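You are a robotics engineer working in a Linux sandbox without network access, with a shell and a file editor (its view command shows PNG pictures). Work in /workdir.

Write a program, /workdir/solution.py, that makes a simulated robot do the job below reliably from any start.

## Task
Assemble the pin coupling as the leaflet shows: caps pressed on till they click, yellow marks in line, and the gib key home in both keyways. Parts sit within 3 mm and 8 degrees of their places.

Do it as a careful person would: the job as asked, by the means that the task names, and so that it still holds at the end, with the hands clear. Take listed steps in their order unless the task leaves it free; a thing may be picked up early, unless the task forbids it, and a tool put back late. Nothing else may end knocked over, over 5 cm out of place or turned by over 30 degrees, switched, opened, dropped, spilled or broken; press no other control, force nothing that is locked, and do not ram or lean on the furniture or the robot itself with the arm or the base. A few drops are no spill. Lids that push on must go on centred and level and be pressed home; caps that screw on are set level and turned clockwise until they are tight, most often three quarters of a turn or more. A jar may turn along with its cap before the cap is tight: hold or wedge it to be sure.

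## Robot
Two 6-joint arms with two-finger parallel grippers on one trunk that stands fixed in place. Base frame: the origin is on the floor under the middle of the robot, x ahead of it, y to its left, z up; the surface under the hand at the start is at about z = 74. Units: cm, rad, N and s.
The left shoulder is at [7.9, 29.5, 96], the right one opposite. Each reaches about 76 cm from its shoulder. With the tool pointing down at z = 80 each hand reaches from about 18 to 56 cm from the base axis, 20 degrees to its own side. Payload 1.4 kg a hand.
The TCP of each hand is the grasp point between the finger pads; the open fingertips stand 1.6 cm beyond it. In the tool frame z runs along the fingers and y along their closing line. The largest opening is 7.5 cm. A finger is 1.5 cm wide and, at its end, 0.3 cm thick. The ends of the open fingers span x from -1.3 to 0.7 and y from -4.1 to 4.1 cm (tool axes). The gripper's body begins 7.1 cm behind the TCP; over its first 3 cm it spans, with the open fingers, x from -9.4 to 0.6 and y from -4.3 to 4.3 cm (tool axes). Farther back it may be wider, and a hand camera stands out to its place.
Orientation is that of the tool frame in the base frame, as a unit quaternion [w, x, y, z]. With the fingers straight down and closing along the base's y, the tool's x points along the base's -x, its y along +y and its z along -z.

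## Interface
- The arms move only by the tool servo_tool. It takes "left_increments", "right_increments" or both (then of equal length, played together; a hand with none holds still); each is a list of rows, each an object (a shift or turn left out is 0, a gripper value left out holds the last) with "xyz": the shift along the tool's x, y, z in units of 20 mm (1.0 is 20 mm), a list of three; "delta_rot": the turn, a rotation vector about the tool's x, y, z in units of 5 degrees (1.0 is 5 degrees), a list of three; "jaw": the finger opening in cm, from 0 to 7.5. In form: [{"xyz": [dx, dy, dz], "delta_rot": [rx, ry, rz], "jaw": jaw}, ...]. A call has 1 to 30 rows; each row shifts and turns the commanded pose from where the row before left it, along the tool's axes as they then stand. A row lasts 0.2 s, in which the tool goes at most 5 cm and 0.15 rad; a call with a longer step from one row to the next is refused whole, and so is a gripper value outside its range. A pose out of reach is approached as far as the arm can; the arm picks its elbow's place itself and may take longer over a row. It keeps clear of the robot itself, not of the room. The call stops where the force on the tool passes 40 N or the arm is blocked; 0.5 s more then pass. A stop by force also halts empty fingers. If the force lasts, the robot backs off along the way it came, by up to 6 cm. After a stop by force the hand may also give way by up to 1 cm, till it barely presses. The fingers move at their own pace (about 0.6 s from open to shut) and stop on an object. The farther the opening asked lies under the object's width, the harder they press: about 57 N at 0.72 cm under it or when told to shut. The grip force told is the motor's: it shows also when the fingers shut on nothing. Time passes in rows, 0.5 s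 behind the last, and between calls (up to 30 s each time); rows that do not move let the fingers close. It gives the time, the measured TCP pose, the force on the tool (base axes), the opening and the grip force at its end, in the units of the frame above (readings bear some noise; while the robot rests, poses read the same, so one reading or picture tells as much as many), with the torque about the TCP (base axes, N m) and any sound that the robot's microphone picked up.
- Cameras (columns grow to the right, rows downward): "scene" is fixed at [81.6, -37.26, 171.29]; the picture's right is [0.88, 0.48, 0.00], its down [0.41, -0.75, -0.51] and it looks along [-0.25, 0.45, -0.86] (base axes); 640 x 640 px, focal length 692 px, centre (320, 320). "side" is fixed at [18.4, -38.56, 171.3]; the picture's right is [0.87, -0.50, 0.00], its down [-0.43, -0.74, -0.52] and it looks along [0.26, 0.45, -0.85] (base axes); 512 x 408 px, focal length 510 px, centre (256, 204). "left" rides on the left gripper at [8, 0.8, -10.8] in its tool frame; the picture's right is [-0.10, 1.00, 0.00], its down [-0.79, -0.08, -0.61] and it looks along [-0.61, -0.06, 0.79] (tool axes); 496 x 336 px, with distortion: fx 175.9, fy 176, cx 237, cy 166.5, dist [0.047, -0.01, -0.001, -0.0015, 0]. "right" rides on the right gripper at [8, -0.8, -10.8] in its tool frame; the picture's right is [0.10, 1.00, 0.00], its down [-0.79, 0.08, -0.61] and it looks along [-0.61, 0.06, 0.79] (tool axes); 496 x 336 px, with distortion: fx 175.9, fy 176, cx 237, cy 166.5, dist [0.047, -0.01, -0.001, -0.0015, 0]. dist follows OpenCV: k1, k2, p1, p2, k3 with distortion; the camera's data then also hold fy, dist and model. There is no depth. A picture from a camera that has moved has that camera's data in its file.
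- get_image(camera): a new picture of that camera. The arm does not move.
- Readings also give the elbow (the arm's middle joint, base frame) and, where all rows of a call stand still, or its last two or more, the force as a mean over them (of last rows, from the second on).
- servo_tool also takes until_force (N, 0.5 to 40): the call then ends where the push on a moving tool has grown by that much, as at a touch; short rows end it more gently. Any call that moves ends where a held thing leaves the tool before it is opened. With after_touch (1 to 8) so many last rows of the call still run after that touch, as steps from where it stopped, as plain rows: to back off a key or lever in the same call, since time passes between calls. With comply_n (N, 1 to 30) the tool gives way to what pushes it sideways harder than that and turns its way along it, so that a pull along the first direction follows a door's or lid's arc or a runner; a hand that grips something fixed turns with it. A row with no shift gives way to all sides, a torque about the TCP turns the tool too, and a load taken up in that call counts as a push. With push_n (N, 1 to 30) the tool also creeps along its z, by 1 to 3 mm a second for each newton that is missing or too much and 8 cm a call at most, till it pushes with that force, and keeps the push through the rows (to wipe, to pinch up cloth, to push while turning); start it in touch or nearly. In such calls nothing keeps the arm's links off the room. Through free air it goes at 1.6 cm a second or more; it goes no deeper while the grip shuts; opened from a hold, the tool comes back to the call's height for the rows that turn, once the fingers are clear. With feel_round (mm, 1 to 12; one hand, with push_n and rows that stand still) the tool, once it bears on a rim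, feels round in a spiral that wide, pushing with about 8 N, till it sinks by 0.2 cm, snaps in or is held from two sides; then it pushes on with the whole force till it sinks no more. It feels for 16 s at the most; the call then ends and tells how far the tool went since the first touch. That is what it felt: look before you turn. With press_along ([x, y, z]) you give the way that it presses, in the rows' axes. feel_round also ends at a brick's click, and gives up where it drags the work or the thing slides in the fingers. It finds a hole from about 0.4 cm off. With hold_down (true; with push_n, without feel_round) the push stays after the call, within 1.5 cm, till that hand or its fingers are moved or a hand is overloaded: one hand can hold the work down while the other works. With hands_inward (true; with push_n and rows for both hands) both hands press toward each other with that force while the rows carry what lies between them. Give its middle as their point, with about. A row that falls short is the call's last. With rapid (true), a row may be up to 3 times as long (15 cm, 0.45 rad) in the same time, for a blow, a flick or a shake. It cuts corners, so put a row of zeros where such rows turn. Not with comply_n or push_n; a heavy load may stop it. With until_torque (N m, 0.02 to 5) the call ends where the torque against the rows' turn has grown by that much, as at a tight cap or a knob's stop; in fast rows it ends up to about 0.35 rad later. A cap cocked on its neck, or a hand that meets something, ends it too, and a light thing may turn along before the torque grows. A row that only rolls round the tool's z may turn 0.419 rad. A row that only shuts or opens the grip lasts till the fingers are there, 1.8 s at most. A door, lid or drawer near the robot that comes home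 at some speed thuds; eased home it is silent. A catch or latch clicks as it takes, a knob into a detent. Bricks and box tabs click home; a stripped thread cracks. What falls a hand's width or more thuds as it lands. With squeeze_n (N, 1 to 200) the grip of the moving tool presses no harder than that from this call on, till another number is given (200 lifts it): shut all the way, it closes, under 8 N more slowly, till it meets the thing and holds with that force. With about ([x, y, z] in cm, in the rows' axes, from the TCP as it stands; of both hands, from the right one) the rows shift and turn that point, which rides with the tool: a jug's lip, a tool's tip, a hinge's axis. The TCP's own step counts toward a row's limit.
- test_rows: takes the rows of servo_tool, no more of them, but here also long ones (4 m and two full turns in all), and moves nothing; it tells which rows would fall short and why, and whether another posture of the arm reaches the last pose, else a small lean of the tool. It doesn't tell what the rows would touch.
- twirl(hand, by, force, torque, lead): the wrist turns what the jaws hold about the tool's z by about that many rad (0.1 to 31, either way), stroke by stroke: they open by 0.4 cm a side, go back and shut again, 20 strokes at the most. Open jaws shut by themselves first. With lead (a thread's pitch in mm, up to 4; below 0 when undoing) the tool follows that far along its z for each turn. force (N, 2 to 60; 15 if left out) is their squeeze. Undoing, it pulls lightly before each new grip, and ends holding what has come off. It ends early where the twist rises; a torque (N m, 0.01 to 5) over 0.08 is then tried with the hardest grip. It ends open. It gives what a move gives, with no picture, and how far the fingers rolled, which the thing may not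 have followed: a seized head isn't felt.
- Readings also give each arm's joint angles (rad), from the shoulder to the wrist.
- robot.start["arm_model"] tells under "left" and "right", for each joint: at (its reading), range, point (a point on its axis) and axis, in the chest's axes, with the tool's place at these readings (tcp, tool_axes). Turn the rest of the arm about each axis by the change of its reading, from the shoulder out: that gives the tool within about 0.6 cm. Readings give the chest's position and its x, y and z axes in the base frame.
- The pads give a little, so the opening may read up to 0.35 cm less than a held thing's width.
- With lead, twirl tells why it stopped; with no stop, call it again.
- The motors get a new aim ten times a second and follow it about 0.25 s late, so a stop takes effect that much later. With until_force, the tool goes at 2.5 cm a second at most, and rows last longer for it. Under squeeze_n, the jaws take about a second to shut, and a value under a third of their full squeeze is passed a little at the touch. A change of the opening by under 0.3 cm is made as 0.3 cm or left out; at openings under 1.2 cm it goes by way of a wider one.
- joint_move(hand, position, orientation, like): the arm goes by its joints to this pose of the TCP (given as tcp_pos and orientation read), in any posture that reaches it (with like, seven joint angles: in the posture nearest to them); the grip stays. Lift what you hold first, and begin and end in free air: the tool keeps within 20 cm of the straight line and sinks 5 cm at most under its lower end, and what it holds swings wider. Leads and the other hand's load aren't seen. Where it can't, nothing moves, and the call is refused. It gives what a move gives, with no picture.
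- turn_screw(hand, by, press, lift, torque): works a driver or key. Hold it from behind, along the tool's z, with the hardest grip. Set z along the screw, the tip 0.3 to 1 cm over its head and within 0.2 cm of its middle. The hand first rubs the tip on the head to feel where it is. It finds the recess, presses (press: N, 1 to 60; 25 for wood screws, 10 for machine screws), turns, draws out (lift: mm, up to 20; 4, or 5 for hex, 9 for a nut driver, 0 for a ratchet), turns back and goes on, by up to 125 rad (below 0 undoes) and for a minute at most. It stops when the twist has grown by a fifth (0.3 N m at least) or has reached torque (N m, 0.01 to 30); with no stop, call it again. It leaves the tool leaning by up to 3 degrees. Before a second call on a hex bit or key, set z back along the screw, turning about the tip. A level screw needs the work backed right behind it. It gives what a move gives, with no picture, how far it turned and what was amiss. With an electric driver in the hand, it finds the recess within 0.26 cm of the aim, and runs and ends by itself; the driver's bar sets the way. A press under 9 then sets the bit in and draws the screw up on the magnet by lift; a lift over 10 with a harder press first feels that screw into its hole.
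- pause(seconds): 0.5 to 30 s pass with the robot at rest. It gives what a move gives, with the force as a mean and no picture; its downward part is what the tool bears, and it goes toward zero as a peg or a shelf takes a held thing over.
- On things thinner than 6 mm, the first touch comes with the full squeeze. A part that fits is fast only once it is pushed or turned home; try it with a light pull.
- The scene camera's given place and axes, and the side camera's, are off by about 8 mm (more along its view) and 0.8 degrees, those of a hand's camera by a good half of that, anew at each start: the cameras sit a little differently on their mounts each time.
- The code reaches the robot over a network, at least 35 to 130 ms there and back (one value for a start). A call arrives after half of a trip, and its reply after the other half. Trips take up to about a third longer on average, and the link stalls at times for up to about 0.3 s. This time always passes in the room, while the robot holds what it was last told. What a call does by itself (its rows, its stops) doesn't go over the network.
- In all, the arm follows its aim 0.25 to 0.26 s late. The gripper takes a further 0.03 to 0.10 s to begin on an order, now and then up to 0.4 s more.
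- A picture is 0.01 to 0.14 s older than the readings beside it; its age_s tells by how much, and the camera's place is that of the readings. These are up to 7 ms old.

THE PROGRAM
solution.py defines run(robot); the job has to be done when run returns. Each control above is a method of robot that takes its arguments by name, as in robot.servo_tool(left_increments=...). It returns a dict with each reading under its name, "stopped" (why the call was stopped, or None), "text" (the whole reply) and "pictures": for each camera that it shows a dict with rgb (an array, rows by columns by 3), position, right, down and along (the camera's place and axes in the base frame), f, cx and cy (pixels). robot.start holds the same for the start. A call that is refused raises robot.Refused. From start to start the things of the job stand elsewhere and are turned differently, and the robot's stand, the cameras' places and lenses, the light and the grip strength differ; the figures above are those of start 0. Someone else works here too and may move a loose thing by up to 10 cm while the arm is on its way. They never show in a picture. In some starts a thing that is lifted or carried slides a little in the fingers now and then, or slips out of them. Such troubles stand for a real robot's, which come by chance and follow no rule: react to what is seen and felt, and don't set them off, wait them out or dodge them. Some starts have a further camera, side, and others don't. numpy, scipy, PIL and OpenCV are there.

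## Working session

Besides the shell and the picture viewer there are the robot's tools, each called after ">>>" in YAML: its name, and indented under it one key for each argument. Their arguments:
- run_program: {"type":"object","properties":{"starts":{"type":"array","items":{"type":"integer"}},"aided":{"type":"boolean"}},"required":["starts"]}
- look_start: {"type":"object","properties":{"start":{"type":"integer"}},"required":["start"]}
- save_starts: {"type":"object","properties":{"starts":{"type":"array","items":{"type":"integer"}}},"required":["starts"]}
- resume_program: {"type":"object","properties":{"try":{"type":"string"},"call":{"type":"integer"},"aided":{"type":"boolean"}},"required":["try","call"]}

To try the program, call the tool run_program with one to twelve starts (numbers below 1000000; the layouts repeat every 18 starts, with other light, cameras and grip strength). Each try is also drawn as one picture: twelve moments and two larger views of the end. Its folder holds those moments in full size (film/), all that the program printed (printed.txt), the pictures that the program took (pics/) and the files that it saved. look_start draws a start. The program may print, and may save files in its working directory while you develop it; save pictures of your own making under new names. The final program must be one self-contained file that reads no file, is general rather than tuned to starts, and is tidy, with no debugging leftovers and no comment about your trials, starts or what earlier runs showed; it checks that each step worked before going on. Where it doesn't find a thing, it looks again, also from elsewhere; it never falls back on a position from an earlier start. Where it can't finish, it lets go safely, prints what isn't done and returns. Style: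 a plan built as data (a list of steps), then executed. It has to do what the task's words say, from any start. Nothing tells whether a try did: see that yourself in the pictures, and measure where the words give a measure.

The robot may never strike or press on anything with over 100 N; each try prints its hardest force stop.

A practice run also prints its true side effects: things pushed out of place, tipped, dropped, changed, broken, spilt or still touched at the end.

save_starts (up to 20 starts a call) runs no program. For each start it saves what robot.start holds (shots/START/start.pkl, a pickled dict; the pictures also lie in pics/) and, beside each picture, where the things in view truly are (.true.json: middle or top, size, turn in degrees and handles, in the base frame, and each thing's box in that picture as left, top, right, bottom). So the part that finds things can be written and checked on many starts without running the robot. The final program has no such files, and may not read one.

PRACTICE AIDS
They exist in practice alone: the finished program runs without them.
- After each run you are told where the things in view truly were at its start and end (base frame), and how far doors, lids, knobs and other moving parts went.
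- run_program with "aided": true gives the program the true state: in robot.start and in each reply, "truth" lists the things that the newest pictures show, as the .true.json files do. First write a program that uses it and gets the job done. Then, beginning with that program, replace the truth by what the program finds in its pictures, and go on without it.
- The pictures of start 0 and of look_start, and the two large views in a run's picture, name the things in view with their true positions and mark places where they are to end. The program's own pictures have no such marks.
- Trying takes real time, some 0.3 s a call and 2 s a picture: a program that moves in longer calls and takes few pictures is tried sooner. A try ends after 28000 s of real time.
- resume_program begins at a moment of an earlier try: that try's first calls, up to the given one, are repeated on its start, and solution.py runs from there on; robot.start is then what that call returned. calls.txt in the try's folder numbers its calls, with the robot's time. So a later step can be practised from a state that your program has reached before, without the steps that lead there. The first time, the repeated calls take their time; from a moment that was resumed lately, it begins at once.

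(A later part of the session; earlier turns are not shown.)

```bash
cd /workdir; cat p/00_head.py p/1*.py p/2*.py
```

```text
"""Assembles the pin coupling in the leaflet's order.

One Kalman filter holds the poses of all things and cameras and the arms' own errors. It is fed by
fitting the things' outlines to the pictures. Each part is gripped, lined up over its seat by sight,
pushed home and looked at again before the next step. Lengths are in cm, angles in rad.
"""
import math
from dataclasses import dataclass, replace
from functools import cached_property, lru_cache
from itertools import chain as chained, islice, product

import cv2
import numpy as np
from scipy.linalg import block_diag
from scipy.spatial import ConvexHull
from scipy.spatial.distance import cdist
from scipy.spatial.transform import Rotation

rad, deg = math.radians, math.degrees
norm = np.linalg.norm
X, Y, Z = np.eye(3)


# ---------------------------------------------------------------- poses (4 x 4, cm)

def turn(v):
    return cv2.Rodrigues(np.array(v, float))[0]


def turn_of(R):
    return Rotation.from_matrix(R).as_rotvec()


def pose(p=(0, 0, 0), R=None):
    T = np.eye(4)
    T[:3, 3] = p
    if R is not None:
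        T[:3, :3] = R
    return T


def spun(angle):
    return pose(R=turn(angle * Z))


def inv(T):
    return pose(-T[:3, :3].T @ T[:3, 3], T[:3, :3].T)


def carry(T, points):
    return np.asarray(points, float) @ T[:3, :3].T + T[:3, 3]


def twist(d):
    """The small motion with the shift d[:3] and the rotation vector d[3:]."""
    return pose(d[:3], turn(d[3:]))


def twist_of(T):
    return np.r_[T[:3, 3], turn_of(T[:3, :3])]


def shifted(T, by):
    return pose(T[:3, 3] + by, T[:3, :3])


def unit(v):
    return v / np.maximum(norm(v, axis=-1, keepdims=True), 1e-9)


def wrap(a):
    return (a + math.pi) % (2 * math.pi) - math.pi


def adjoint(T):
    """Takes a twist in the frame T to the same twist in T's parent frame."""
    A = np.zeros((6, 6))
    A[:3, :3] = A[3:, 3:] = T[:3, :3]
    A[:3, 3:] = np.cross(T[:3, 3], T[:3, :3].T).T
    return A


def ramp(x, low, high):
    return np.clip((x - low) / (high - low), 0, 1)


def angle_between(a, b):
    return math.atan2(norm(np.cross(a, b)), a @ b)


def azimuth(v):
    return math.atan2(v[1], v[0])


def spread_of(*sigmas):
    """A covariance of twists, from three deviations in cm and three in degrees."""
    return np.diag(np.r_[sigmas[:3], np.radians(sigmas[3:])] ** 2)


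def spread_in(T, spread):
    """The covariance of a twist in the frame T, as one in T's parent frame."""
    return adjoint(T) @ spread @ adjoint(T).T


@lru_cache(maxsize=300)
def disc(radius, step):
    """The points of a square grid that lie in a circle."""
    g = np.arange(-int(radius / step), int(radius / step) + 1) * step
    points = np.stack(np.meshgrid(g, g), -1).reshape(-1, 2)
    return points[norm(points, axis=1) <= radius + 1e-9]


# ---------------------------------------------------------------- the arms' geometry

SIDES = {"left": 1, "right": -1}
LINKS = (((6, 0, 96), Z, 0), ((2, 0, 0), Y, 0), ((0, 0, 26.4), Y, -math.pi / 2),
         ((24.5, 0, 6), Y, -math.pi / 2), ((0, 0, -7.4), X, 0), ((0, 0, 0), Z, 0))
UPPER_ARM, FOREARM, FOREARM_BEND = 26.4, math.hypot(24.5, 6), math.atan2(6, 24.5)
WRIST_TO_TCP = np.array([4.4, 0, 16.63])
LOW = np.array([-2.58, -1.53, -3.0, -1.53, -1.53, -2.05])
HIGH = np.array([2.58, 2.05, 3.05, 1.53, 1.53, 2.05])
DOWN = np.diag([-1.0, 1.0, -1.0])


def root_of(side):
    return np.array([6.0, 30.0 * side, 96.0])


def chain(side, q):
    """The tool's pose at the joint angles q, and each joint's place and axis."""
    p, R, places, axes = 30.0 * side * Y, np.eye(3), [], []
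    for (link, axis, zero), angle in zip(LINKS, q):
        p = p + R @ link
        R = R @ turn(axis * (angle + zero))
        places.append(p)
        axes.append(R @ axis)
    return pose(p + R @ DOWN @ WRIST_TO_TCP, R @ DOWN), np.array(places), np.array(axes)


def angles_of(side, T):
    """The joint angles for a tool pose. Beyond the arm's length the elbow comes out bent backward."""
    wrist = T[:3, 3] - T[:3, :3] @ WRIST_TO_TCP - root_of(side)
    swing = azimuth(wrist)
    M = turn(-swing * Z) @ T[:3, :3] @ DOWN
    pitch = math.atan2(M[0, 2], M[2, 2])
    u, v = math.hypot(*wrist[:2]) - 2 + 7.4 * math.sin(pitch), wrist[2] + 7.4 * math.cos(pitch)
    c = (u * u + v * v - UPPER_ARM ** 2 - FOREARM ** 2) / (2 * UPPER_ARM * FOREARM)
    bend = math.acos(max(c, -1)) if c <= 1 else -math.acosh(c)
    shoulder = math.atan2(u, v) - math.atan2(FOREARM * math.sin(bend), UPPER_ARM + FOREARM * math.cos(bend))
    elbow = bend + FOREARM_BEND
    return np.array([swing, shoulder, elbow, pitch - shoulder - elbow + math.pi,
                     -math.asin(np.clip(M[1, 2], -1, 1)), math.atan2(M[1, 0], M[1, 1])])


def leeway(q):
    """How far the joints are from their limits; the elbow counts by the turn of the hand that it could make up for."""
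    bend = q[2] - FOREARM_BEND
    return min((q - LOW).min(), (HIGH - q).min(), 0.27 * bend * abs(bend))


def attitude(heading, tilt):
    """The fingers point down and, by tilt, toward the heading; they close on a level line across it."""
    return turn(heading * Z) @ turn(-tilt * Y) @ DOWN


def tilt_of(T):
    return math.atan2(-T[2, 0], -T[2, 2])


def sag_rates(places, axes, tool, load):
    """The torque of the arm's weight and its load on joints 2 to 5, each as a share of its usual size."""
    masses = np.array([1.2, 1.0, 0.45, 0.4, 0.7, load])
    centres = np.array([places[1:3].mean(0), places[2:4].mean(0), places[3:5].mean(0),
                        places[4], carry(tool, (-4.4, 0, -9.6)), tool[:3, 3]])
    torques = [0.098 * masses[j - 1:] @ np.cross(centres[j - 1:] - places[j], -Z) @ axes[j] for j in range(1, 5)]
    return np.array(torques) / (8, 5, 1, 1)


def mount_of(side):
    """The hand camera's nominal pose in the tool frame."""
    along = unit(np.array([-0.609, -0.060 * side, 0.791]))
    right = unit(np.cross(along, Z))
    return pose((8, 0.8 * side, -10.8), np.c_[right, np.cross(along, right), along])
```

```bash
cd /workdir; cat p/30_shape.py p/40_parts.py
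```

```text
# ---------------------------------------------------------------- shapes

class Drum:
    """An upright cylinder, less its holes."""

    def __init__(self, r, z0, z1, at=(0, 0), holes=()):
        self.r, self.z0, self.z1, self.at, self.holes = r, z0, z1, np.array(at, float), holes
        a = np.linspace(0, 2 * math.pi, 24, endpoint=False)
        ring = self.at + r * np.c_[np.cos(a), np.sin(a)]
        self.corners = np.vstack([np.c_[ring, np.full(len(a), z)] for z in (z0, z1)])

    def span(self, o, d, grow):
        """Where the rays from o along d enter and leave."""
        x, y, (dx, dy, dz) = o[:, 0] - self.at[0], o[:, 1] - self.at[1], d.T + 1e-11
        a, b = dx * dx + dy * dy, x * dx + y * dy
        square = b * b - a * (x * x + y * y - (self.r + grow) ** 2)
        root = np.sqrt(np.maximum(square, 0))
        u, v = (self.z0 - grow - o[:, 2]) / dz, (self.z1 + grow - o[:, 2]) / dz
        near = np.maximum((-b - root) / a, np.minimum(u, v))
        far = np.minimum((-b + root) / a, np.maximum(u, v))
        return near, np.where(square > 0, far, near - 1)

    def distance(self, p):
        side = norm(p[:, :2] - self.at, axis=1) - self.r
        ends = np.maximum(self.z0 - p[:, 2], p[:, 2] - self.z1)
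        return np.where((side > 0) & (ends > 0), np.hypot(side, ends), np.maximum(side, ends))


class Hull:
    """The convex hull of some corners."""

    holes = ()

    def __init__(self, corners):
        self.corners = np.array(corners, float)
        self.planes = np.unique(ConvexHull(self.corners).equations.round(6), axis=0)

    def span(self, o, d, grow):
        rate = self.planes[:, :3] @ d.T + 1e-11
        t = (grow - self.planes[:, 3:] - self.planes[:, :3] @ o.T) / rate
        return np.where(rate < 0, t, -1e9).max(0), np.where(rate > 0, t, 1e9).min(0)

    def distance(self, p):
        return (self.planes[:, :3] @ p.T + self.planes[:, 3:]).max(0)


def block(xs, ys, zs):
    return Hull([(x, y, z) for x in xs for y in ys for z in zs])


def points_along(a, b, step):
    """Points about a step apart on a line, each with the line's direction."""
    length = math.dist(a, b)
    n = max(1, int(length / step))
    return np.concatenate([a, (b - a) / length]) + np.outer((np.arange(n) + 0.5) / n, np.concatenate([b - a, (0, 0, 0)]))


def skin_of(solid, step):
    """Points about a step apart all over a solid, its corners among them."""
    points = [solid.corners]
    for a, b, c in solid.corners[ConvexHull(solid.corners).simplices]:
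        n = int(max(norm(b - a), norm(c - a), norm(c - b)) / step) + 1
        u, v = np.triu_indices(n + 1)
        points.append(a + np.outer(u, b - a) / n + np.outer(n - v, c - a) / n)
    points = np.vstack(points)
    return points[np.unique(np.round(points / step), axis=0, return_index=True)[1]]


class Shape:
    """Solids that hide what is behind them, and the edges that they show in a picture."""

    def __init__(self, *solids, slack=-0.04):
        self.solids, self.slack = list(solids), slack
        self.rims, self.walls, self.lines = [], [], []

    def drum(self, r, z0, z1, bevel=(0, 0), at=(0, 0), holes=(), notch=0):
        """Adds a cylinder. bevel gives the chamfers of its two rims, notch the half width of a gap toward +y."""
        self.solids.append(Drum(r, z0, z1, at, holes))
        self.walls.append((r, z0 + bevel[0], z1 - bevel[1], at, notch))
        self.rims += [(r, z1, at, 1, 1, bevel[1], notch), (r, z0, at, 1, -1, bevel[0], notch)]
        return self

    def mouth(self, r, z, at=(0, 0), up=1, bevel=0.05, notch=0):
        self.rims.append((r, z, at, -1, up, bevel, notch))
        return self

    def path(self, *points):
        self.lines += [(np.array(a, float), np.array(b, float)) for a, b in zip(points, points[1:])]
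        return self

    def box(self, xs, ys, zs):
        self.solids.append(block(xs, ys, zs))
        outline = [(xs[i], ys[j]) for i, j in ((0, 0), (1, 0), (1, 1), (0, 1), (0, 0))]
        for z in zs:
            self.path(*[(x, y, z) for x, y in outline])
        for x, y in outline[1:]:
            self.path((x, y, zs[0]), (x, y, zs[1]))
        return self

    @cached_property
    def corners(self):
        return np.vstack([solid.corners for solid in self.solids])

    @cached_property
    def middle(self):
        return (self.corners.min(0) + self.corners.max(0)) / 2

    @cached_property
    def radius(self):
        return norm(self.corners - self.middle, axis=1).max()

    @cached_property
    def skin(self):
        return np.vstack([skin_of(solid, 0.5) for solid in self.solids])

    @cached_property
    def core(self):
        """Points well inside it."""
        low, high = self.corners.min(0), self.corners.max(0)
        points = np.random.default_rng(0).uniform(low, high, (4000, 3))
        inside = self.distance(points) < -min(0.25, (high - low).min() / 4)
        for hole in [hole for solid in self.solids for hole in solid.holes]:
            inside &= hole.distance(points) > 0.1
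        return points[inside][:150]

    def distance(self, p):
        return np.min([solid.distance(p) for solid in self.solids], axis=0)

    def may_hide(self, T, eye, point, radius):
        way, off = eye - point, carry(T, self.middle) - point
        return norm(off - np.clip(off @ way / (way @ way), 0, 1) * way) < self.radius + radius

    def hides(self, points, eye, grow=-0.04):
        """Which of the points the shape hides from the eye."""
        reach, hidden = norm(eye - points, axis=1), np.zeros(len(points), bool)
        way = (eye - points) / reach[:, None]
        for solid in self.solids:
            near, far = solid.span(points, way, grow)
            near, far = np.maximum(near, 0.03), np.minimum(far, reach)
            if solid.holes and (far > near).any():
                spans = [hole.span(points, way, 0.05 + max(grow, 0)) for hole in solid.holes]
                for a, b in spans + spans[::-1]:
                    near = np.where((a <= near) & (b > near), b, near)
            hidden |= far > near
        return hidden

    @lru_cache(maxsize=500)
    def samples(self, step):
        """Points along the rims, with their radial directions and their rims' data, and points along the lines."""
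        rims, lines = [np.zeros((0, 9))], [np.zeros((0, 6))]
        for r, z, at, out, up, bevel, notch in self.rims:
            n = max(10, int(2 * math.pi * r / step))
            a = (np.arange(n) + 0.5) * 2 * math.pi / n
            radial = np.c_[np.cos(a), np.sin(a), np.zeros(n)]
            p = np.r_[at, z] + r * radial
            rims.append(np.c_[p, radial, np.tile((out, up, bevel), (n, 1))][(abs(p[:, 0]) >= notch) | (p[:, 1] < 0)])
        for a, b in self.lines:
            lines.append(points_along(a, b, step))
        return np.vstack(rims), np.vstack(lines)

    def edges(self, eye, step):
        """Points on the edges that the eye sees, their tangents, and their weights: creases count less."""
        rims, lines = self.samples(1.25 ** round(math.log(step, 1.25)))
        p, radial, (out, up, bevel) = rims[:, :3], rims[:, 3:6], rims[:, 6:].T
        flat, side = up * (eye[2] - p[:, 2]), out * ((eye - p) * radial).sum(1)
        crease, keep = (flat > 0) & (side > 0), (flat > 0) | (side > 0)
        share = np.where(crease, 0.5, (flat > 0) != (flat + side > 0))
        shown = p - (bevel * share * out)[:, None] * radial - np.outer(bevel * (1 - share) * up, Z)
        lines = [lines]
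        for r, z0, z1, at, notch in self.walls:
            v = eye[:2] - at
            for sign in (1, -1) if norm(v) > 1.2 * r else ():
                a = azimuth(v) + sign * math.acos(r / norm(v))
                x, y = at[0] + r * math.cos(a), at[1] + r * math.sin(a)
                if abs(x) >= notch or y < 0:
                    lines.append(points_along(np.array([x, y, z0]), np.array([x, y, z1]), step))
        lines = np.vstack(lines)
        seen = ~self.hides(np.vstack([p[keep], lines[:, :3]]), eye)
        tangents = np.vstack([radial[keep][:, [1, 0, 2]] * (-1, 1, 1), lines[:, 3:]])
        weights = np.concatenate([1 - 0.5 * crease[keep], np.ones(len(lines))])
        return np.vstack([shown[keep], lines[:, :3]])[seen], tangents[seen], weights[seen]


# ---------------------------------------------------------------- the things of the job
# Each has z along its axis and its origin under its foot. Marks lie toward +x, keyways toward +y.

TABLE = 74.0
PLATE_TOP, FLANGE_TOP, HUB_TOP = 0.8, 5.2, 3.4
PIN_PLACES = [(3.4 * math.cos(a), 3.4 * math.sin(a)) for a in np.radians([45, 135, 225, 315])]
RACK_PITCH = (-7.2, -2.4, 2.4, 7.2)


def marked(shape, start, z):
    return shape.path((4.8, 0.3, z), (start, 0.3, z), (start, -0.3, z), (4.8, -0.3, z))


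def lower_half():
    holes = [Drum(0.53, FLANGE_TOP - 1.6, 9, at) for at in PIN_PLACES] + [Drum(1.03, FLANGE_TOP - 1, 9)]
    shape = Shape(Drum(3, PLATE_TOP, FLANGE_TOP - 1)).box((-6, 6), (-6, 6), (0, PLATE_TOP))
    shape.drum(4.9, FLANGE_TOP - 1.8, FLANGE_TOP, (0, 0.03), holes=holes).mouth(1.0, FLANGE_TOP, bevel=0.06)
    for at in PIN_PLACES:
        shape.mouth(0.5, FLANGE_TOP, at, bevel=0.06)
        shape.solids.append(Drum(0.7, PLATE_TOP, PLATE_TOP + 0.5, 4.8 * np.sign(at)))
    return marked(shape, 3.52, FLANGE_TOP)


def upper_half():
    shape = Shape().drum(4.9, 0, 1.4, (0.05, 0.05), holes=[Drum(1.15, -1, 3, at) for at in PIN_PLACES])
    shape.drum(1.9, 1.4, HUB_TOP, (0, 0.05), holes=[Drum(1.02, 1, 4), block((-0.33, 0.33), (0, 1.36), (1, 4))])
    for at in PIN_PLACES:
        shape.mouth(1.15, 1.4, at).mouth(1.15, 0, at, up=-1)
    shape.mouth(1.02, HUB_TOP, notch=0.36)
    shape.path((0.34, 1.02, HUB_TOP), (0.34, 1.36, HUB_TOP), (-0.34, 1.36, HUB_TOP), (-0.34, 1.02, HUB_TOP))
    return marked(shape, 3.0, 1.4)


def shaft():
    shape = Shape().drum(1.0, 0, 6.2, (0.08, 0.08), holes=[block((-0.33, 0.33), (0.68, 2), (-1, 7))], notch=0.33)
    return with_keyway(shape)


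def with_keyway(shape):
    return shape.path((0.33, 0.94, 0), (0.33, 0.94, 6.2), (0.33, 0.68, 6.2),
                      (-0.33, 0.68, 6.2), (-0.33, 0.94, 6.2), (-0.33, 0.94, 0))


def gib_key():
    shape = Shape(block((-0.3, 0.3), (-0.3, 0.3), (0, 2.6)), block((-0.3, 0.3), (-0.3, 1.1), (2.5, 3.9)))
    profile = [(-0.3, 0), (0.3, 0), (0.3, 2.5), (1.1, 2.5), (1.1, 3.9), (-0.3, 3.9), (-0.3, 0)]
    for x in (-0.3, 0.3):
        shape.path(*[(x, y, z) for y, z in profile])
    for y, z in profile[1:]:
        shape.path((-0.3, y, z), (0.3, y, z))
    return shape


def pin():
    shape = Shape().drum(0.5, 0, 1.35, (0.12, 0)).drum(0.8, 1.35, 1.8, (0.03, 0.04))
    return shape.drum(0.5, 1.8, 3.8, (0, 0.04)).drum(0.3, 3.8, 4.5, (0, 0.04))


def centring_piece():
    return Shape().drum(1.0, 0, 0.6, (0.1, 0)).drum(1.6, 0.6, 1.6, (0.05, 0.05)).drum(1.0, 1.6, 2.2, (0, 0.1))


def ring(height, bore, bevel):
    shape = Shape().drum(1.1, 0, height, (bevel, bevel), holes=[Drum(bore, -1, 3)])
    return shape.mouth(bore, height).mouth(bore, 0, up=-1)


def cap():
    return Shape().drum(0.79, 0, 1.1, (0.05, 0.1)).mouth(0.33, 0, up=-1)


def rack(length, width, height, holes=(), pegs=()):
    shape = Shape().box((-length / 2, length / 2), (-width / 2, width / 2), (0, height))
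    for x, r in holes:
        shape.mouth(r, height, (x, 0), bevel=0)
    shape.solids += [Drum(0.78, height, 2.0, (x, 0)) for x in pegs]
    return shape


def leaflet():
    panel = [(0, -21.2, 0), (0, 21.2, 0), (15.5, 21.2, 26.1), (15.5, -21.2, 26.1)]
    return Shape(Hull(panel + [(19.3, -21.2, 0), (19.3, 21.2, 0)])).path(*panel, panel[0])


@dataclass(eq=False)
class Hold:
    """A way to have a part between the pads."""
    width: float
    pinch: tuple             # the point between the pads
    rise: float              # how high that is over the fingertips
    headings: tuple = (0,)   # of the fingers, in degrees, when the part stands
    lying: bool = True       # it also serves when the part doesn't
    cost: float = 0.0


@dataclass(eq=False)
class Kind:
    name: str
    shape: Shape
    colour: str
    count: int = 1
    rests: tuple = (0,)      # the tilts, in degrees, at which it can rest on a table
    keyed: bool = False      # its turn about its own axis matters
    two_way: bool = False    # either end may be up
    mark: tuple = None       # where its yellow mark is
    sockets: tuple = ()      # x, z, depth and the names of what can stand there
    holds: tuple = ()
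    squeeze: float = 200
    mass: float = 0.0
    wobble: float = 0.3      # by how many degrees it can lean in its seat


BASE = Kind("lower half", lower_half(), "grey", keyed=True, mark=(4.2, 0, FLANGE_TOP))
LEAFLET = Kind("leaflet", leaflet(), "grey", keyed=True)
PIN_RACK = Kind("pin rack", rack(19.0, 4.6, 2.0, [(x, 0.54) for x in RACK_PITCH]), "tan", keyed=True,
                sockets=tuple((x, 0.6, 1.4, ("pin", "gib key")) for x in RACK_PITCH))
WASHER_RACK = Kind("washer rack", rack(18.8, 4.4, 1.17, pegs=RACK_PITCH), "tan", keyed=True,
                   sockets=tuple((x, 2.0, 0.5, ("washer",)) for x in RACK_PITCH))
KEY_RACK = Kind("key rack", rack(19.0, 5.0, 2.0, [(-6.4, 1.04), (0, 1.04), (6.4, 0.46)]), "tan", keyed=True,
                sockets=((6.4, 0.6, 1.4, ("gib key",)),))
CENTRING = Kind("centring piece", centring_piece(), "tan", rests=(0, 43, 90), two_way=True,
                holds=(Hold(3.2, (0, 0, 1.33), 0.38), Hold(2.0, (0, 0, 1.98), 0.25, cost=3.0)))
PIN = Kind("pin", pin(), "grey", 4, rests=(0, 98.5, 78), wobble=1.2,
           holds=(Hold(1.0, (0, 0, 2.8), 0.65), Hold(1.0, (0, 0, 3.35), 0.5, cost=1.5)))
WASHER = Kind("washer", ring(0.4, 0.53, 0.04), "tan", 4, two_way=True,
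              holds=(Hold(2.2, (0, 0, 0.2), 0.45), Hold(2.2, (0, 0, 0.3), 0.16, cost=2.0)))
BUFFER = Kind("buffer", ring(1.6, 0.51, 0.14), "dark", 4, rests=(0, 90), two_way=True,
              holds=(Hold(2.2, (0, 0, 0.9), 0.55),), squeeze=40)
CAP = Kind("cap", cap(), "red", 4, rests=(0, 90, 180), holds=(Hold(1.6, (0, 0, 0.65), 0.42),), squeeze=35)
UPPER = Kind("upper half", upper_half(), "grey", keyed=True, mark=(3.9, 0, 1.4), mass=0.6,
             holds=(Hold(3.8, (0, 0, 2.4), 0.65, tuple(range(0, 360, 15))),))
SHAFT = Kind("shaft", shaft(), "grey", rests=(0, 90), keyed=True, two_way=True, mass=0.15,
             holds=(Hold(2.0, (0, 0, 4.6), 0.7, tuple(a for a in range(0, 360, 15) if 20 < a % 180 < 160)),))
KEY = Kind("gib key", gib_key(), "dark", rests=(90, -90), keyed=True,
           holds=(Hold(0.6, (0, 0.95, 3.3), 0.5, (90, 270), False), Hold(0.6, (0, 0.4, 3.3), 0.55, (90, 270), False),
                  Hold(1.4, (0, 0.4, 3.2), 0.4, (), cost=0.5)))
KEYWAY, PLAIN_SHAFT = with_keyway(Shape(*SHAFT.shape.solids)), Shape().drum(1.0, 0, 6.2, (0.08, 0.08))
RACKS = (PIN_RACK, WASHER_RACK, KEY_RACK)
FIXTURES = (BASE, *RACKS)
PARTS = (UPPER, SHAFT, CENTRING, PIN, BUFFER, CAP, WASHER, KEY)


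# ---------------------------------------------------------------- the gripper, in the tool frame

PAD_NEAR, PAD_FAR, PAD_END, PAD_FLARE = 0.25, -0.85, 1.6, 0.92
FINGER = ((PAD_END, -0.03, 0.28), (-1.11, 0.1, 0.77), (-4.9, 0.28, 2.35), (-7.1, 0.28, 2.35))  # z, inner y, outer y
HAND_BODY = (block((-9.4, 0.6), (-4.3, 4.3), (-10.8, -6.6)), block((-8.2, -0.6), (-3.8, 3.8), (-21, -10.8)))
HAND_CAMERA = (block((-1, 8), (-1.4, 1.4), (-12.6, -11.2)),
               Hull([(x, y, z) for y in (-2.4, 2.4) for x, z in ((8.4, -10.2), (10, -12), (8.4, -13.4), (6.8, -11.6))]))


def pad_far_edge(z):
    return PAD_FAR - PAD_FLARE * (PAD_END - z)


def finger_solids(sign, width):
    def section(z, inner, outer):
        return [(x, sign * (width / 2 + y), z) for x in (PAD_NEAR, pad_far_edge(z)) for y in (inner, outer)]
    return [Hull(section(*a) + section(*b)) for a, b in zip(FINGER, FINGER[1:])]


@lru_cache(maxsize=200)
def gripper(width):
    """Fingers and body at an opening, with the finger edges that the hand's own camera sees."""
    shape = Shape(*finger_solids(1, width), *finger_solids(-1, width), *HAND_BODY, slack=0.05)
    for sign in (1, -1):
        shape.path(*[(PAD_NEAR, sign * (width / 2 + y), z) for z, y in [(PAD_END, 0.05)] + [(f[0], f[2]) for f in FINGER[:3]]])
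        shape.path(*[(pad_far_edge(z), sign * (width / 2 + y), z) for z, y, _ in FINGER[:2]])
    return shape


@lru_cache(maxsize=1)
def hand_skin():
    """Points on the shut hand: each with the side that it moves to on opening and the room that it needs."""
    rows = []
    for sign in (1, -1):
        for solid, step in zip(finger_solids(sign, 0), (0.3, 0.6, 0.9)):
            p = skin_of(solid, step)
            rows.append(np.c_[p, np.full(len(p), sign), 0.12 + 0.06 * (PAD_END - p[:, 2])])
    for solid, step in zip(HAND_BODY + HAND_CAMERA, (1.0, 2.0, 0.8, 0.8)):
        p = skin_of(solid, step)
        rows.append(np.c_[p, np.zeros(len(p)), np.full(len(p), 0.7)])
    return np.vstack(rows)
```

```bash
cd /workdir; cat p/50_view.py p/60_belief.py
```

```text
# ---------------------------------------------------------------- pictures

EDGE_NOISE = 0.35   # pixels
SIZE_NOISE = 0.15   # pixels by which a whole outline may look too large or too small


@dataclass
class Outline:
    points: np.ndarray    # in the shape's frame
    uv: np.ndarray
    normals: np.ndarray
    weights: np.ndarray
    share: float          # how much of it is in view

    def thinned(self, most):
        some = np.linspace(0, len(self.uv) - 1, min(most, len(self.uv))).astype(int)
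        return Outline(self.points[some], self.uv[some], self.normals[some], self.weights[some], self.share)


@dataclass
class Fit:
    T: np.ndarray
    seen: np.ndarray      # the pose that suits the picture best, though it may be off along the line of sight
    H: np.ndarray         # what the picture tells of a twist from the expected pose: H twist = g
    g: np.ndarray
    rate: float           # how well the edges agree
    surprise: float       # the squared distance from the expected pose, in deviations
    loose: bool           # whether it had to be sought over more than a few pixels


class View:
    """One picture and the frame of its camera."""

    def __init__(self, picture, frame):
        self.rgb, self.frame = picture["rgb"].astype(np.float32), frame
        self.size = np.array(self.rgb.shape[1::-1])
        self.f = np.array([picture["f"], picture.get("fy", picture["f"])])
        self.c = np.array([picture["cx"], picture["cy"]]) - 0.5
        self.dist = np.array(picture.get("dist", np.zeros(5)), float)
        self.table_colour, self.fields, self.robot, self.seen = None, {}, [], {}

    @property
    def eye(self):
        return self.frame.T[:3, 3]

    def robot_shapes(self):
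        return [(shape, self.frame.T @ at) for shape, at in self.robot]

    def depth(self, points):
        return (points - self.eye) @ self.frame.T[:3, 2]

    def pixels(self, points):
        """Where points of the base frame show; those behind or far beside the camera go outside the picture."""
        q = (points - self.eye) @ self.frame.T[:3, :3]
        depth = np.maximum(np.maximum(q[..., 2], 1e-6), np.hypot(q[..., 0], q[..., 1]) / 2.2)
        x, y = q[..., 0] / depth, q[..., 1] / depth
        r2 = x * x + y * y
        k1, k2, p1, p2, k3 = self.dist
        g = 1 + r2 * (k1 + r2 * (k2 + r2 * k3))
        return np.stack([x * g + 2 * p1 * x * y + p2 * (r2 + 2 * x * x),
                         y * g + 2 * p2 * x * y + p1 * (r2 + 2 * y * y)], -1) * self.f + self.c

    def on_plane(self, uv, z):
        K = np.array([[self.f[0], 0, self.c[0]], [0, self.f[1], self.c[1]], [0, 0, 1]])
        flat = cv2.undistortPoints(np.array(uv, float).reshape(-1, 1, 2), K, self.dist).reshape(-1, 2)
        rays = np.c_[flat, np.ones(len(flat))] @ self.frame.T[:3, :3].T
        return self.eye + rays * ((z - self.eye[2]) / np.minimum(rays[:, 2], -1e-3))[:, None]

    def scale(self, point):
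        """Pixels to a centimetre at that point."""
        return self.f[0] / max(self.depth(point), 0.7 * norm(point - self.eye), 1.0)

    def shows(self, uv, margin=2):
        u, v = uv[..., 0], uv[..., 1]
        return (u >= margin) & (v >= margin) & (u < self.size[0] - margin - 1) & (v < self.size[1] - margin - 1)

    @staticmethod
    def read(image, uv, how=cv2.INTER_LINEAR, border=cv2.BORDER_REPLICATE):
        grid = np.asarray(uv, np.float32).reshape(-1, uv.shape[-2], 2)
        return cv2.remap(image, grid, None, how, borderMode=border).reshape(*uv.shape[:-1], *image.shape[2:])

    def paint(self, placed, grow=0):
        """The mask of some shapes at their poses, grown by some pixels."""
        mask = np.zeros(self.rgb.shape[:2], np.uint8)
        for shape, T in placed:
            for solid in shape.solids:
                corners = carry(T, solid.corners)
                if (self.depth(corners) > 0.3).sum() > 2:
                    uv = np.round(self.pixels(corners[self.depth(corners) > 0.3]) * 8).astype(np.int32)
                    cv2.fillConvexPoly(mask, cv2.convexHull(uv), 1, shift=3)
        return cv2.dilate(mask, cv2.getStructuringElement(cv2.MORPH_ELLIPSE, (2 * grow + 1,) * 2)) > 0

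    def balance(self, covered, known):
        """Takes the table's colour as the measure of all others; known is what it was in the last picture."""
        uv = np.mgrid[4:self.size[0]:8, 4:self.size[1]:8].reshape(2, -1).T
        p = self.on_plane(uv, TABLE)
        uv = uv[(abs(p[:, 0] - 52) < 22) & (abs(p[:, 1]) < 52) & ~covered[uv[:, 1], uv[:, 0]]]
        self.table_colour = self.rgb.mean((0, 1)) if known is None else known
        if len(uv) > 40:
            colours = self.read(cv2.blur(self.rgb, (5, 5)), uv) + 1
            blue = colours[:, 2] / colours[:, 0]
            found = np.median(colours[blue > 0.93 * np.percentile(blue, 85)], axis=0)
            if known is None or found[2] / found[0] > 0.93 * known[2] / known[0]:
                self.table_colour = found

    @cached_property
    def tones(self):
        """Brightness and two hue channels, in which shadows on the table hardly show."""
        r, g, b = np.moveaxis(self.rgb * (110 / self.table_colour), -1, 0)
        return np.dstack([(r + g + b) / 3, 0.8 * (2 * r - g - b), 0.8 * (g - b)]).astype(np.float32)

    @cached_property
    def colours(self):
        """For each colour's name, how surely each pixel has it; "any" is all that is not the table."""
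        r, g, b = np.moveaxis(np.log(cv2.GaussianBlur(self.rgb, (0, 0), 0.8) * (110 / self.table_colour) + 8), -1, 0)
        shade, vivid = math.log(118) - (r + g + b) / 3, ramp(r - b, 0.42, 0.62)
        red = vivid * ramp(r - g - 0.6 * (r - b), 0.0, 0.12)
        dark = (1 - vivid) * ramp(shade, 0.55, 0.85)
        other = np.maximum(ramp(2 * r - g - b, 0.09, 0.19), ramp(shade, 0.9, 1.2))
        maps = {"any": other, "red": red, "tan": vivid - red, "dark": dark * other,
                "grey": other * (1 - vivid) * ramp(shade, 1.2, 0.9)}
        return {name: m.astype(np.float32) for name, m in maps.items()}

    def field(self, blur):
        """Edge strength (0 to 1) times the cosine and sine of twice the edge normal's angle."""
        if blur not in self.fields:
            if blur:
                self.fields[blur] = cv2.GaussianBlur(self.field(0), (0, 0), blur) * math.sqrt(1 + 0.5 * blur ** 2)
            else:
                soft = cv2.GaussianBlur(self.tones, (0, 0), 0.7)
                gx, gy = (cv2.Sobel(soft, -1, i, 1 - i) / (8 * soft[..., :1] + 240) for i in (1, 0))
                a, b = (gx * gx - gy * gy).sum(2), 2 * (gx * gy).sum(2)
                power = (gx * gx + gy * gy).sum(2)
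                self.fields[0] = np.dstack([a, b]) / (power + 0.017 ** 2 + 3 * np.median(power))[..., None]
        return self.fields[blur]

    def sees(self, points, blockers):
        seen = self.shows(self.pixels(points))
        for shape, T in blockers if seen.any() else ():
            back = inv(T)
            seen[seen] = ~shape.hides(carry(back, points[seen]), carry(back, self.eye), shape.slack)
        return seen

    def before(self, shape, T, placed):
        """Those of the placed shapes that may stand in the way of a shape at T."""
        middle = carry(T, shape.middle)
        return [(other, where) for other, where in placed if other.may_hide(where, self.eye, middle, shape.radius + 0.5)]

    def outline(self, shape, T, blockers, spacing=1.5):
        step = max(spacing / self.scale(T[:3, 3]), 0.06)
        points, tangents, weights = shape.edges(carry(inv(T), self.eye), step)
        seen = self.sees(carry(T, points), blockers)
        uv, ahead = self.pixels(carry(T, [points[seen], points[seen] + 0.01 * tangents[seen]]))
        return Outline(points[seen], uv, unit(ahead - uv)[:, ::-1] * (-1, 1), weights[seen], seen.sum() / max(len(seen), 1))

    def support(self, line, uv=None, blur=0):
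        """How well the picture's edges follow an outline at each of its points: about 1 at best, 0 by chance."""
        field = self.read(self.field(blur), line.uv if uv is None else uv, border=cv2.BORDER_CONSTANT)
        x, y = line.normals.T.astype(np.float32)
        return field[..., 0] * (x * x - y * y) + field[..., 1] * (2 * x * y)

    def agreement(self, line, uv=None, blur=0):
        return self.support(line, uv, blur) @ line.weights / max(line.weights.sum(), 1.0)

    def nearest_edges(self, line, reach):
        """The distance along each normal to the likeliest edge, and that edge's contrast."""
        s = np.arange(-reach - 1, reach + 1.01, 0.25)
        across = line.uv[:, None] + s[None, :, None] * line.normals[:, None]
        beside = (line.normals[:, ::-1] * (1, -1))[:, None]
        profile = self.read(self.tones, np.stack([across + k * beside for k in (-0.8, 0, 0.8)]), cv2.INTER_CUBIC).mean(0)
        g, s = norm(profile[:, 4:] - profile[:, :-4], axis=2), s[2:-2]
        peak = (g[:, 1:-1] >= g[:, :-2]) & (g[:, 1:-1] >= g[:, 2:])
        merit = peak * g[:, 1:-1] ** 0.4 * np.exp(-0.5 * (s[1:-1] / reach) ** 2)
        i, k = merit.argmax(1) + 1, np.arange(len(g))
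        a, b, c = g[k, i - 1], g[k, i], g[k, i + 1]
        return s[i] + np.clip(0.125 * (a - c) / np.minimum(a - 2 * b + c, -1e-6), -0.25, 0.25), b * (merit.max(1) > 0)

    def flow(self, T, points):
        """How the pixels of points in the frame T move with a twist of that frame: points by 2 by 6."""
        uv = self.pixels(carry(T, points + 0.01 * np.eye(4, 3)[:, None]))
        shift = np.moveaxis(uv[:3] - uv[3], 0, -1) / 0.01
        return np.concatenate([shift, np.cross(points[:, None], shift)], -1)

    def pull(self, T, line, reach):
        """The normal equations, in a twist of T, that draw an outline onto the picture's edges."""
        off, contrast = self.nearest_edges(line, reach)
        J = np.einsum("nk,nkj->nj", line.normals, self.flow(T, line.points))
        w = line.weights * np.minimum(contrast / 10, 1) ** 2 / (1 + (off / (0.4 * reach)) ** 2)
        w *= 2 / math.sqrt(len(w)) / EDGE_NOISE ** 2
        return J.T @ (J * w[:, None]), J.T @ (w * off)

    def sweep(self, T, line, spread):
        """The best place for an outline among those that spread allows, and its agreement there."""
        line, centre = line.thinned(70), line.points.mean(0)
        flow = self.flow(T, np.vstack([centre, line.points]))
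        doubt = flow[0] @ spread @ flow[0].T + 0.2 * np.eye(2)
        reach = math.sqrt(np.linalg.eigvalsh(doubt)[1])
        blur = 1.0 if reach < 4 else 2.0
        offsets = disc(min(round(3.5 * reach), 40), blur)
        far = (offsets @ np.linalg.inv(doubt) * offsets).sum(1)
        twists, far = offsets[far < 12.5] @ np.linalg.solve(doubt, flow[0] @ spread), far[far < 12.5]
        moves = twists.astype(np.float32) @ flow[1:].reshape(-1, 6).T.astype(np.float32)
        scores = self.agreement(line, line.uv.astype(np.float32) + moves.reshape(len(far), -1, 2), blur) - 0.01 * far
        return T @ twist(twists[scores.argmax()]), scores.max()

    def fit(self, shape, T, spread, blockers):
        """Fits a shape that is expected at T, with spread as the covariance in its frame."""
        line = self.outline(shape, T, blockers, 2.5)
        if len(line.uv) < 8:
            return None
        ray = line.points.mean(0) - carry(inv(T), self.eye)
        ray = np.r_[ray, 0, 0, 0] * SIZE_NOISE / max(norm(line.uv.std(0)), 1.0)
        blind = np.outer(ray, ray)
        expected, spread = spread, spread + blind + spread_of(*[0.01] * 3, *[0.1] * 3)
        now, prior = self.sweep(T, line, spread)[0], np.linalg.inv(spread)
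        flow = self.flow(T, line.points)
        loose = np.einsum("nki,ij,nkj->n", flow, spread, flow).max() > 2.5 ** 2
        for reach in (4, 3, 2.5, 1.8, 1.2, 1.2) if loose else (2, 1.4, 1.2):
            line = self.outline(shape, now, blockers)
            if len(line.uv) < 8:
                return None
            H, g = self.pull(now, line, reach)
            gone = twist_of(inv(T) @ now)
            g = g + H @ gone
            best = np.linalg.solve(H + prior, g)
            now = T @ twist(best)
        soften, line = np.linalg.inv(np.eye(6) + H @ blind), self.outline(shape, now, blockers)
        if len(line.uv) < 8:
            return None
        return Fit(T @ twist(expected @ prior @ best), now, soften @ H, soften @ g,
                   self.agreement(line), best @ prior @ best, loose)


# ---------------------------------------------------------------- what is known, and how well

class Belief:
    """The joint covariance of the errors of all frames."""

    def __init__(self):
        self.P, self.members, self.stamp = np.zeros((0, 0)), [], 0

    def add(self, member, spread):
        member.at = len(self.P) + np.arange(len(spread))
        self.P = block_diag(self.P, spread)
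        self.members.append(member)

    def drop(self, member):
        self.members.remove(member)
        self.P = np.delete(np.delete(self.P, member.at, 0), member.at, 1)
        for other in self.members:
            if other.at[0] > member.at[0]:
                other.at = other.at - len(member.at)

    def loosen(self, at, spread, keep=1.0):
        self.P[at] *= np.reshape(keep, (-1, 1))
        self.P[:, at] *= keep
        self.P[np.ix_(at, at)] += spread

    def recast(self, at, A):
        """These errors are A times all the errors from now on."""
        self.P[at] = A @ self.P
        self.P[:, at] = self.P @ A.T

    def absorb(self, A, H, g):
        """Learns that H A errors = g, where H is the information."""
        PA = self.P @ A.T
        gain = PA @ np.linalg.inv(np.eye(len(H)) + H @ A @ PA)
        self.P -= gain @ H @ PA.T
        self.P = (self.P + self.P.T) / 2
        errors = gain @ g
        for member in self.members:
            member.correct(errors[member.at])
        self.stamp += 1


class Frame:
    """A pose in a parent frame, or in the base frame if there is none."""

    def __init__(self, belief, local, spread, parent=None):
        self.belief, self.local, self.parent, self.stamp = belief, local, parent, None
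        belief.add(self, spread)

    @property
    def T(self):
        if self.stamp != self.belief.stamp:
            self.world, self.stamp = self.locate(), self.belief.stamp
        return self.world

    def locate(self):
        return self.parent.T @ self.local if self.parent else self.local

    def correct(self, errors):
        self.local = self.local @ twist(errors)

    def rates(self):
        """The twist in the base frame that each error gives this frame."""
        J = self.parent.rates() if self.parent else np.zeros((6, len(self.belief.P)))
        J[:, self.at] += adjoint(self.T)
        return J

    def rates_from(self, other):
        """The same in its own frame, as seen from another."""
        return adjoint(inv(self.T)) @ (self.rates() - (other.rates() if other else 0))

    def doubt(self, other=None):
        A = self.rates_from(other)
        return A @ self.belief.P @ A.T

    def attach(self, parent):
        """From now on it moves with that parent."""
        self.belief.recast(self.at, self.rates_from(parent))
        self.local, self.parent = inv(parent.T) @ self.T if parent else self.T, parent

    def copy(self):
        """A frame that stays where this one is now."""
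        twin = Frame(self.belief, self.T, np.zeros((6, 6)))
        self.belief.recast(twin.at, self.rates_from(None))
        return twin

    def loosen(self, spread):
        self.belief.loosen(self.at, spread)

    def rebase(self, V):
        """The pose V in this frame is the frame from now on."""
        self.belief.recast(self.at, adjoint(inv(V)) @ np.eye(len(self.belief.P))[self.at])
        self.local = self.local @ V
        self.belief.stamp += 1

    def reset(self, local, spread, parent=None):
        """Forgets what was known of it."""
        self.belief.loosen(self.at, spread, 0.0)
        self.local, self.parent = local, parent
        self.belief.stamp += 1


class Thing(Frame):
    def __init__(self, belief, kind, local, spread, parent=None):
        super().__init__(belief, local, spread, parent)
        self.kind, self.state, self.merit = kind, "loose" if kind.holds else "fixed", 0.0
        self.turn_known = kind is not SHAFT
        self.depth = 0.0     # how far it has to be lifted to come free

    @property
    def middle(self):
        return carry(self.T, self.kind.shape.middle)


DRIFT = np.radians([0.1, 0.12, 0.15, 0.25, 0.25, 0.25])     # how far each joint strays from the model with posture
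JITTER = np.radians([0.11, 0.06, 0.06, 0.09, 0.08, 0.08])   # and from one move to the next
PLAY = np.radians([0.11, 0, 0, 0, 0, 0])                    # how far its link trails its reading


class Hand(Frame):
    """The true tool frame of one arm. Its errors: 6 joint offsets, 4 sags and 6 passing joint errors."""

    def __init__(self, belief, name, reply):
        super().__init__(belief, None, np.diag(np.r_[np.radians([2] * 6 + [1.2] * 4), DRIFT] ** 2))
        self.name, self.side = name, SIDES[name]
        self.errors, self.play, self.finger_looks = np.zeros(16), np.zeros(6), 0
        self.held, self.hold = None, None
        self.read(reply)
        self.idle = self.force     # what the force reads while nothing pushes on the hand
        self.camera = Frame(belief, mount_of(self.side), spread_of(0.3, 0.3, 0.3, 0.45, 0.45, 0.45), self)

    def read(self, reply):
        w, x, y, z = reply[self.name + "_orientation"]
        tool = pose(reply[self.name + "_tcp_pos"], Rotation.from_quat([x, y, z, w]).as_matrix())
        self.q, self.width = angles_of(self.side, tool), reply[self.name + "_grip_width"]
        self.force, self.squeeze = np.array(reply[self.name + "_ft_force"]), reply[self.name + "_finger_force"]
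        self.shares = self.shares_at(self.q)
        self.belief.stamp += 1

    def shares_at(self, q):
        """How each of the arm's errors adds to each joint's angle."""
        tool, places, axes = chain(self.side, q)
        rates = sag_rates(places, axes, tool, self.held.kind.mass if self.held else 0.0)
        return np.c_[np.eye(6), np.eye(6)[:, 1:5] * rates, np.eye(6)]

    @property
    def true_q(self):
        return self.q + self.shares @ self.errors - self.play

    def locate(self):
        tool, self.places, self.axes = chain(self.side, self.true_q)
        return tool

    def correct(self, errors):
        self.errors = self.errors + errors

    def rates(self):
        self.locate()
        J = np.zeros((6, len(self.belief.P)))
        J[:, self.at] = np.r_[np.cross(self.places, self.axes).T, self.axes.T] @ self.shares
        return J

    def stir(self, travel, strain=1.0):
        """After a move in which the joints went that far, the passing errors are known less well."""
        keep = 0.97 * math.exp(-norm(travel) / 0.6)
        self.errors[10:] *= keep
        self.belief.loosen(self.at[10:], np.diag((1 - keep ** 2) * DRIFT ** 2 + (strain * JITTER) ** 2), keep)
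        self.belief.stamp += 1

    def reading_for(self, q):
        """What the joints read, but for their play, when they truly stand at q."""
        return q - self.shares_at(q - self.shares @ self.errors) @ self.errors

    def leeway_at(self, q):
        """How far from their limits the joints read when they truly stand at q."""
        return leeway(q - self.shares @ self.errors)

    @property
    def shape(self):
        return gripper(round(self.width, 2))

    def grips(self, hold):
        return 0.7 * hold.width - 0.2 < self.width < hold.width + 0.3

    def balls(self, q=None):
        """The balls round the arm at true joint angles, and round where its readings then put it."""
        q = self.true_q if q is None else q
        return np.array([arm_balls(self.side, q), arm_balls(self.side, q - self.shares @ self.errors)])

    def allow_slip(self, shift, angle):
        """The held part may have slid and turned between the pads."""
        self.held.loosen(self.slip_spread(shift, angle))

    def slip_spread(self, shift, angle):
        pads = inv(self.held.local) @ pose(carry(self.held.local, self.hold.pinch))
        return spread_in(pads, spread_of(shift, 0.1 * shift, shift, 0.1 * angle, angle, 0.1 * angle))


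def arm_balls(side, q):
    """Balls that take in an arm: x, y, z and radius."""
    tool, places, _ = chain(side, q)
    links = [(places[1], places[2], 4.5), (places[2], places[3], 5.5), (places[3], places[4], 5.0),
             (places[4], carry(tool, (-4.4, 0, -7)), 5.5)]
    balls = [np.r_[a + (b - a) * s, r] for a, b, r in links for s in np.linspace(0, 1, int(norm(b - a) / 4) + 2)]
    hand = [(-1.5, 0, -2, 3.8), (-4.4, 4, -6.5, 4.5), (-4.4, -4, -6.5, 4.5), (3.5, 0, -12, 1.8), (8.4, 0, -11.8, 2.5)]
    return np.array(balls + [np.r_[carry(tool, b[:3]), b[3]] for b in hand])


def arm_shape(side, q):
    """An arm's links up to the wrist, roughly, in the base frame."""
    places = chain(side, q)[1]
    star = 5.0 * np.vstack([np.eye(3), -np.eye(3), unit(block((-1, 1), (-1, 1), (-1, 1)).corners)])
    return Shape(*[Hull(np.vstack([a + star, b + star])) for a, b in zip(places[1:4], places[2:5])])
```

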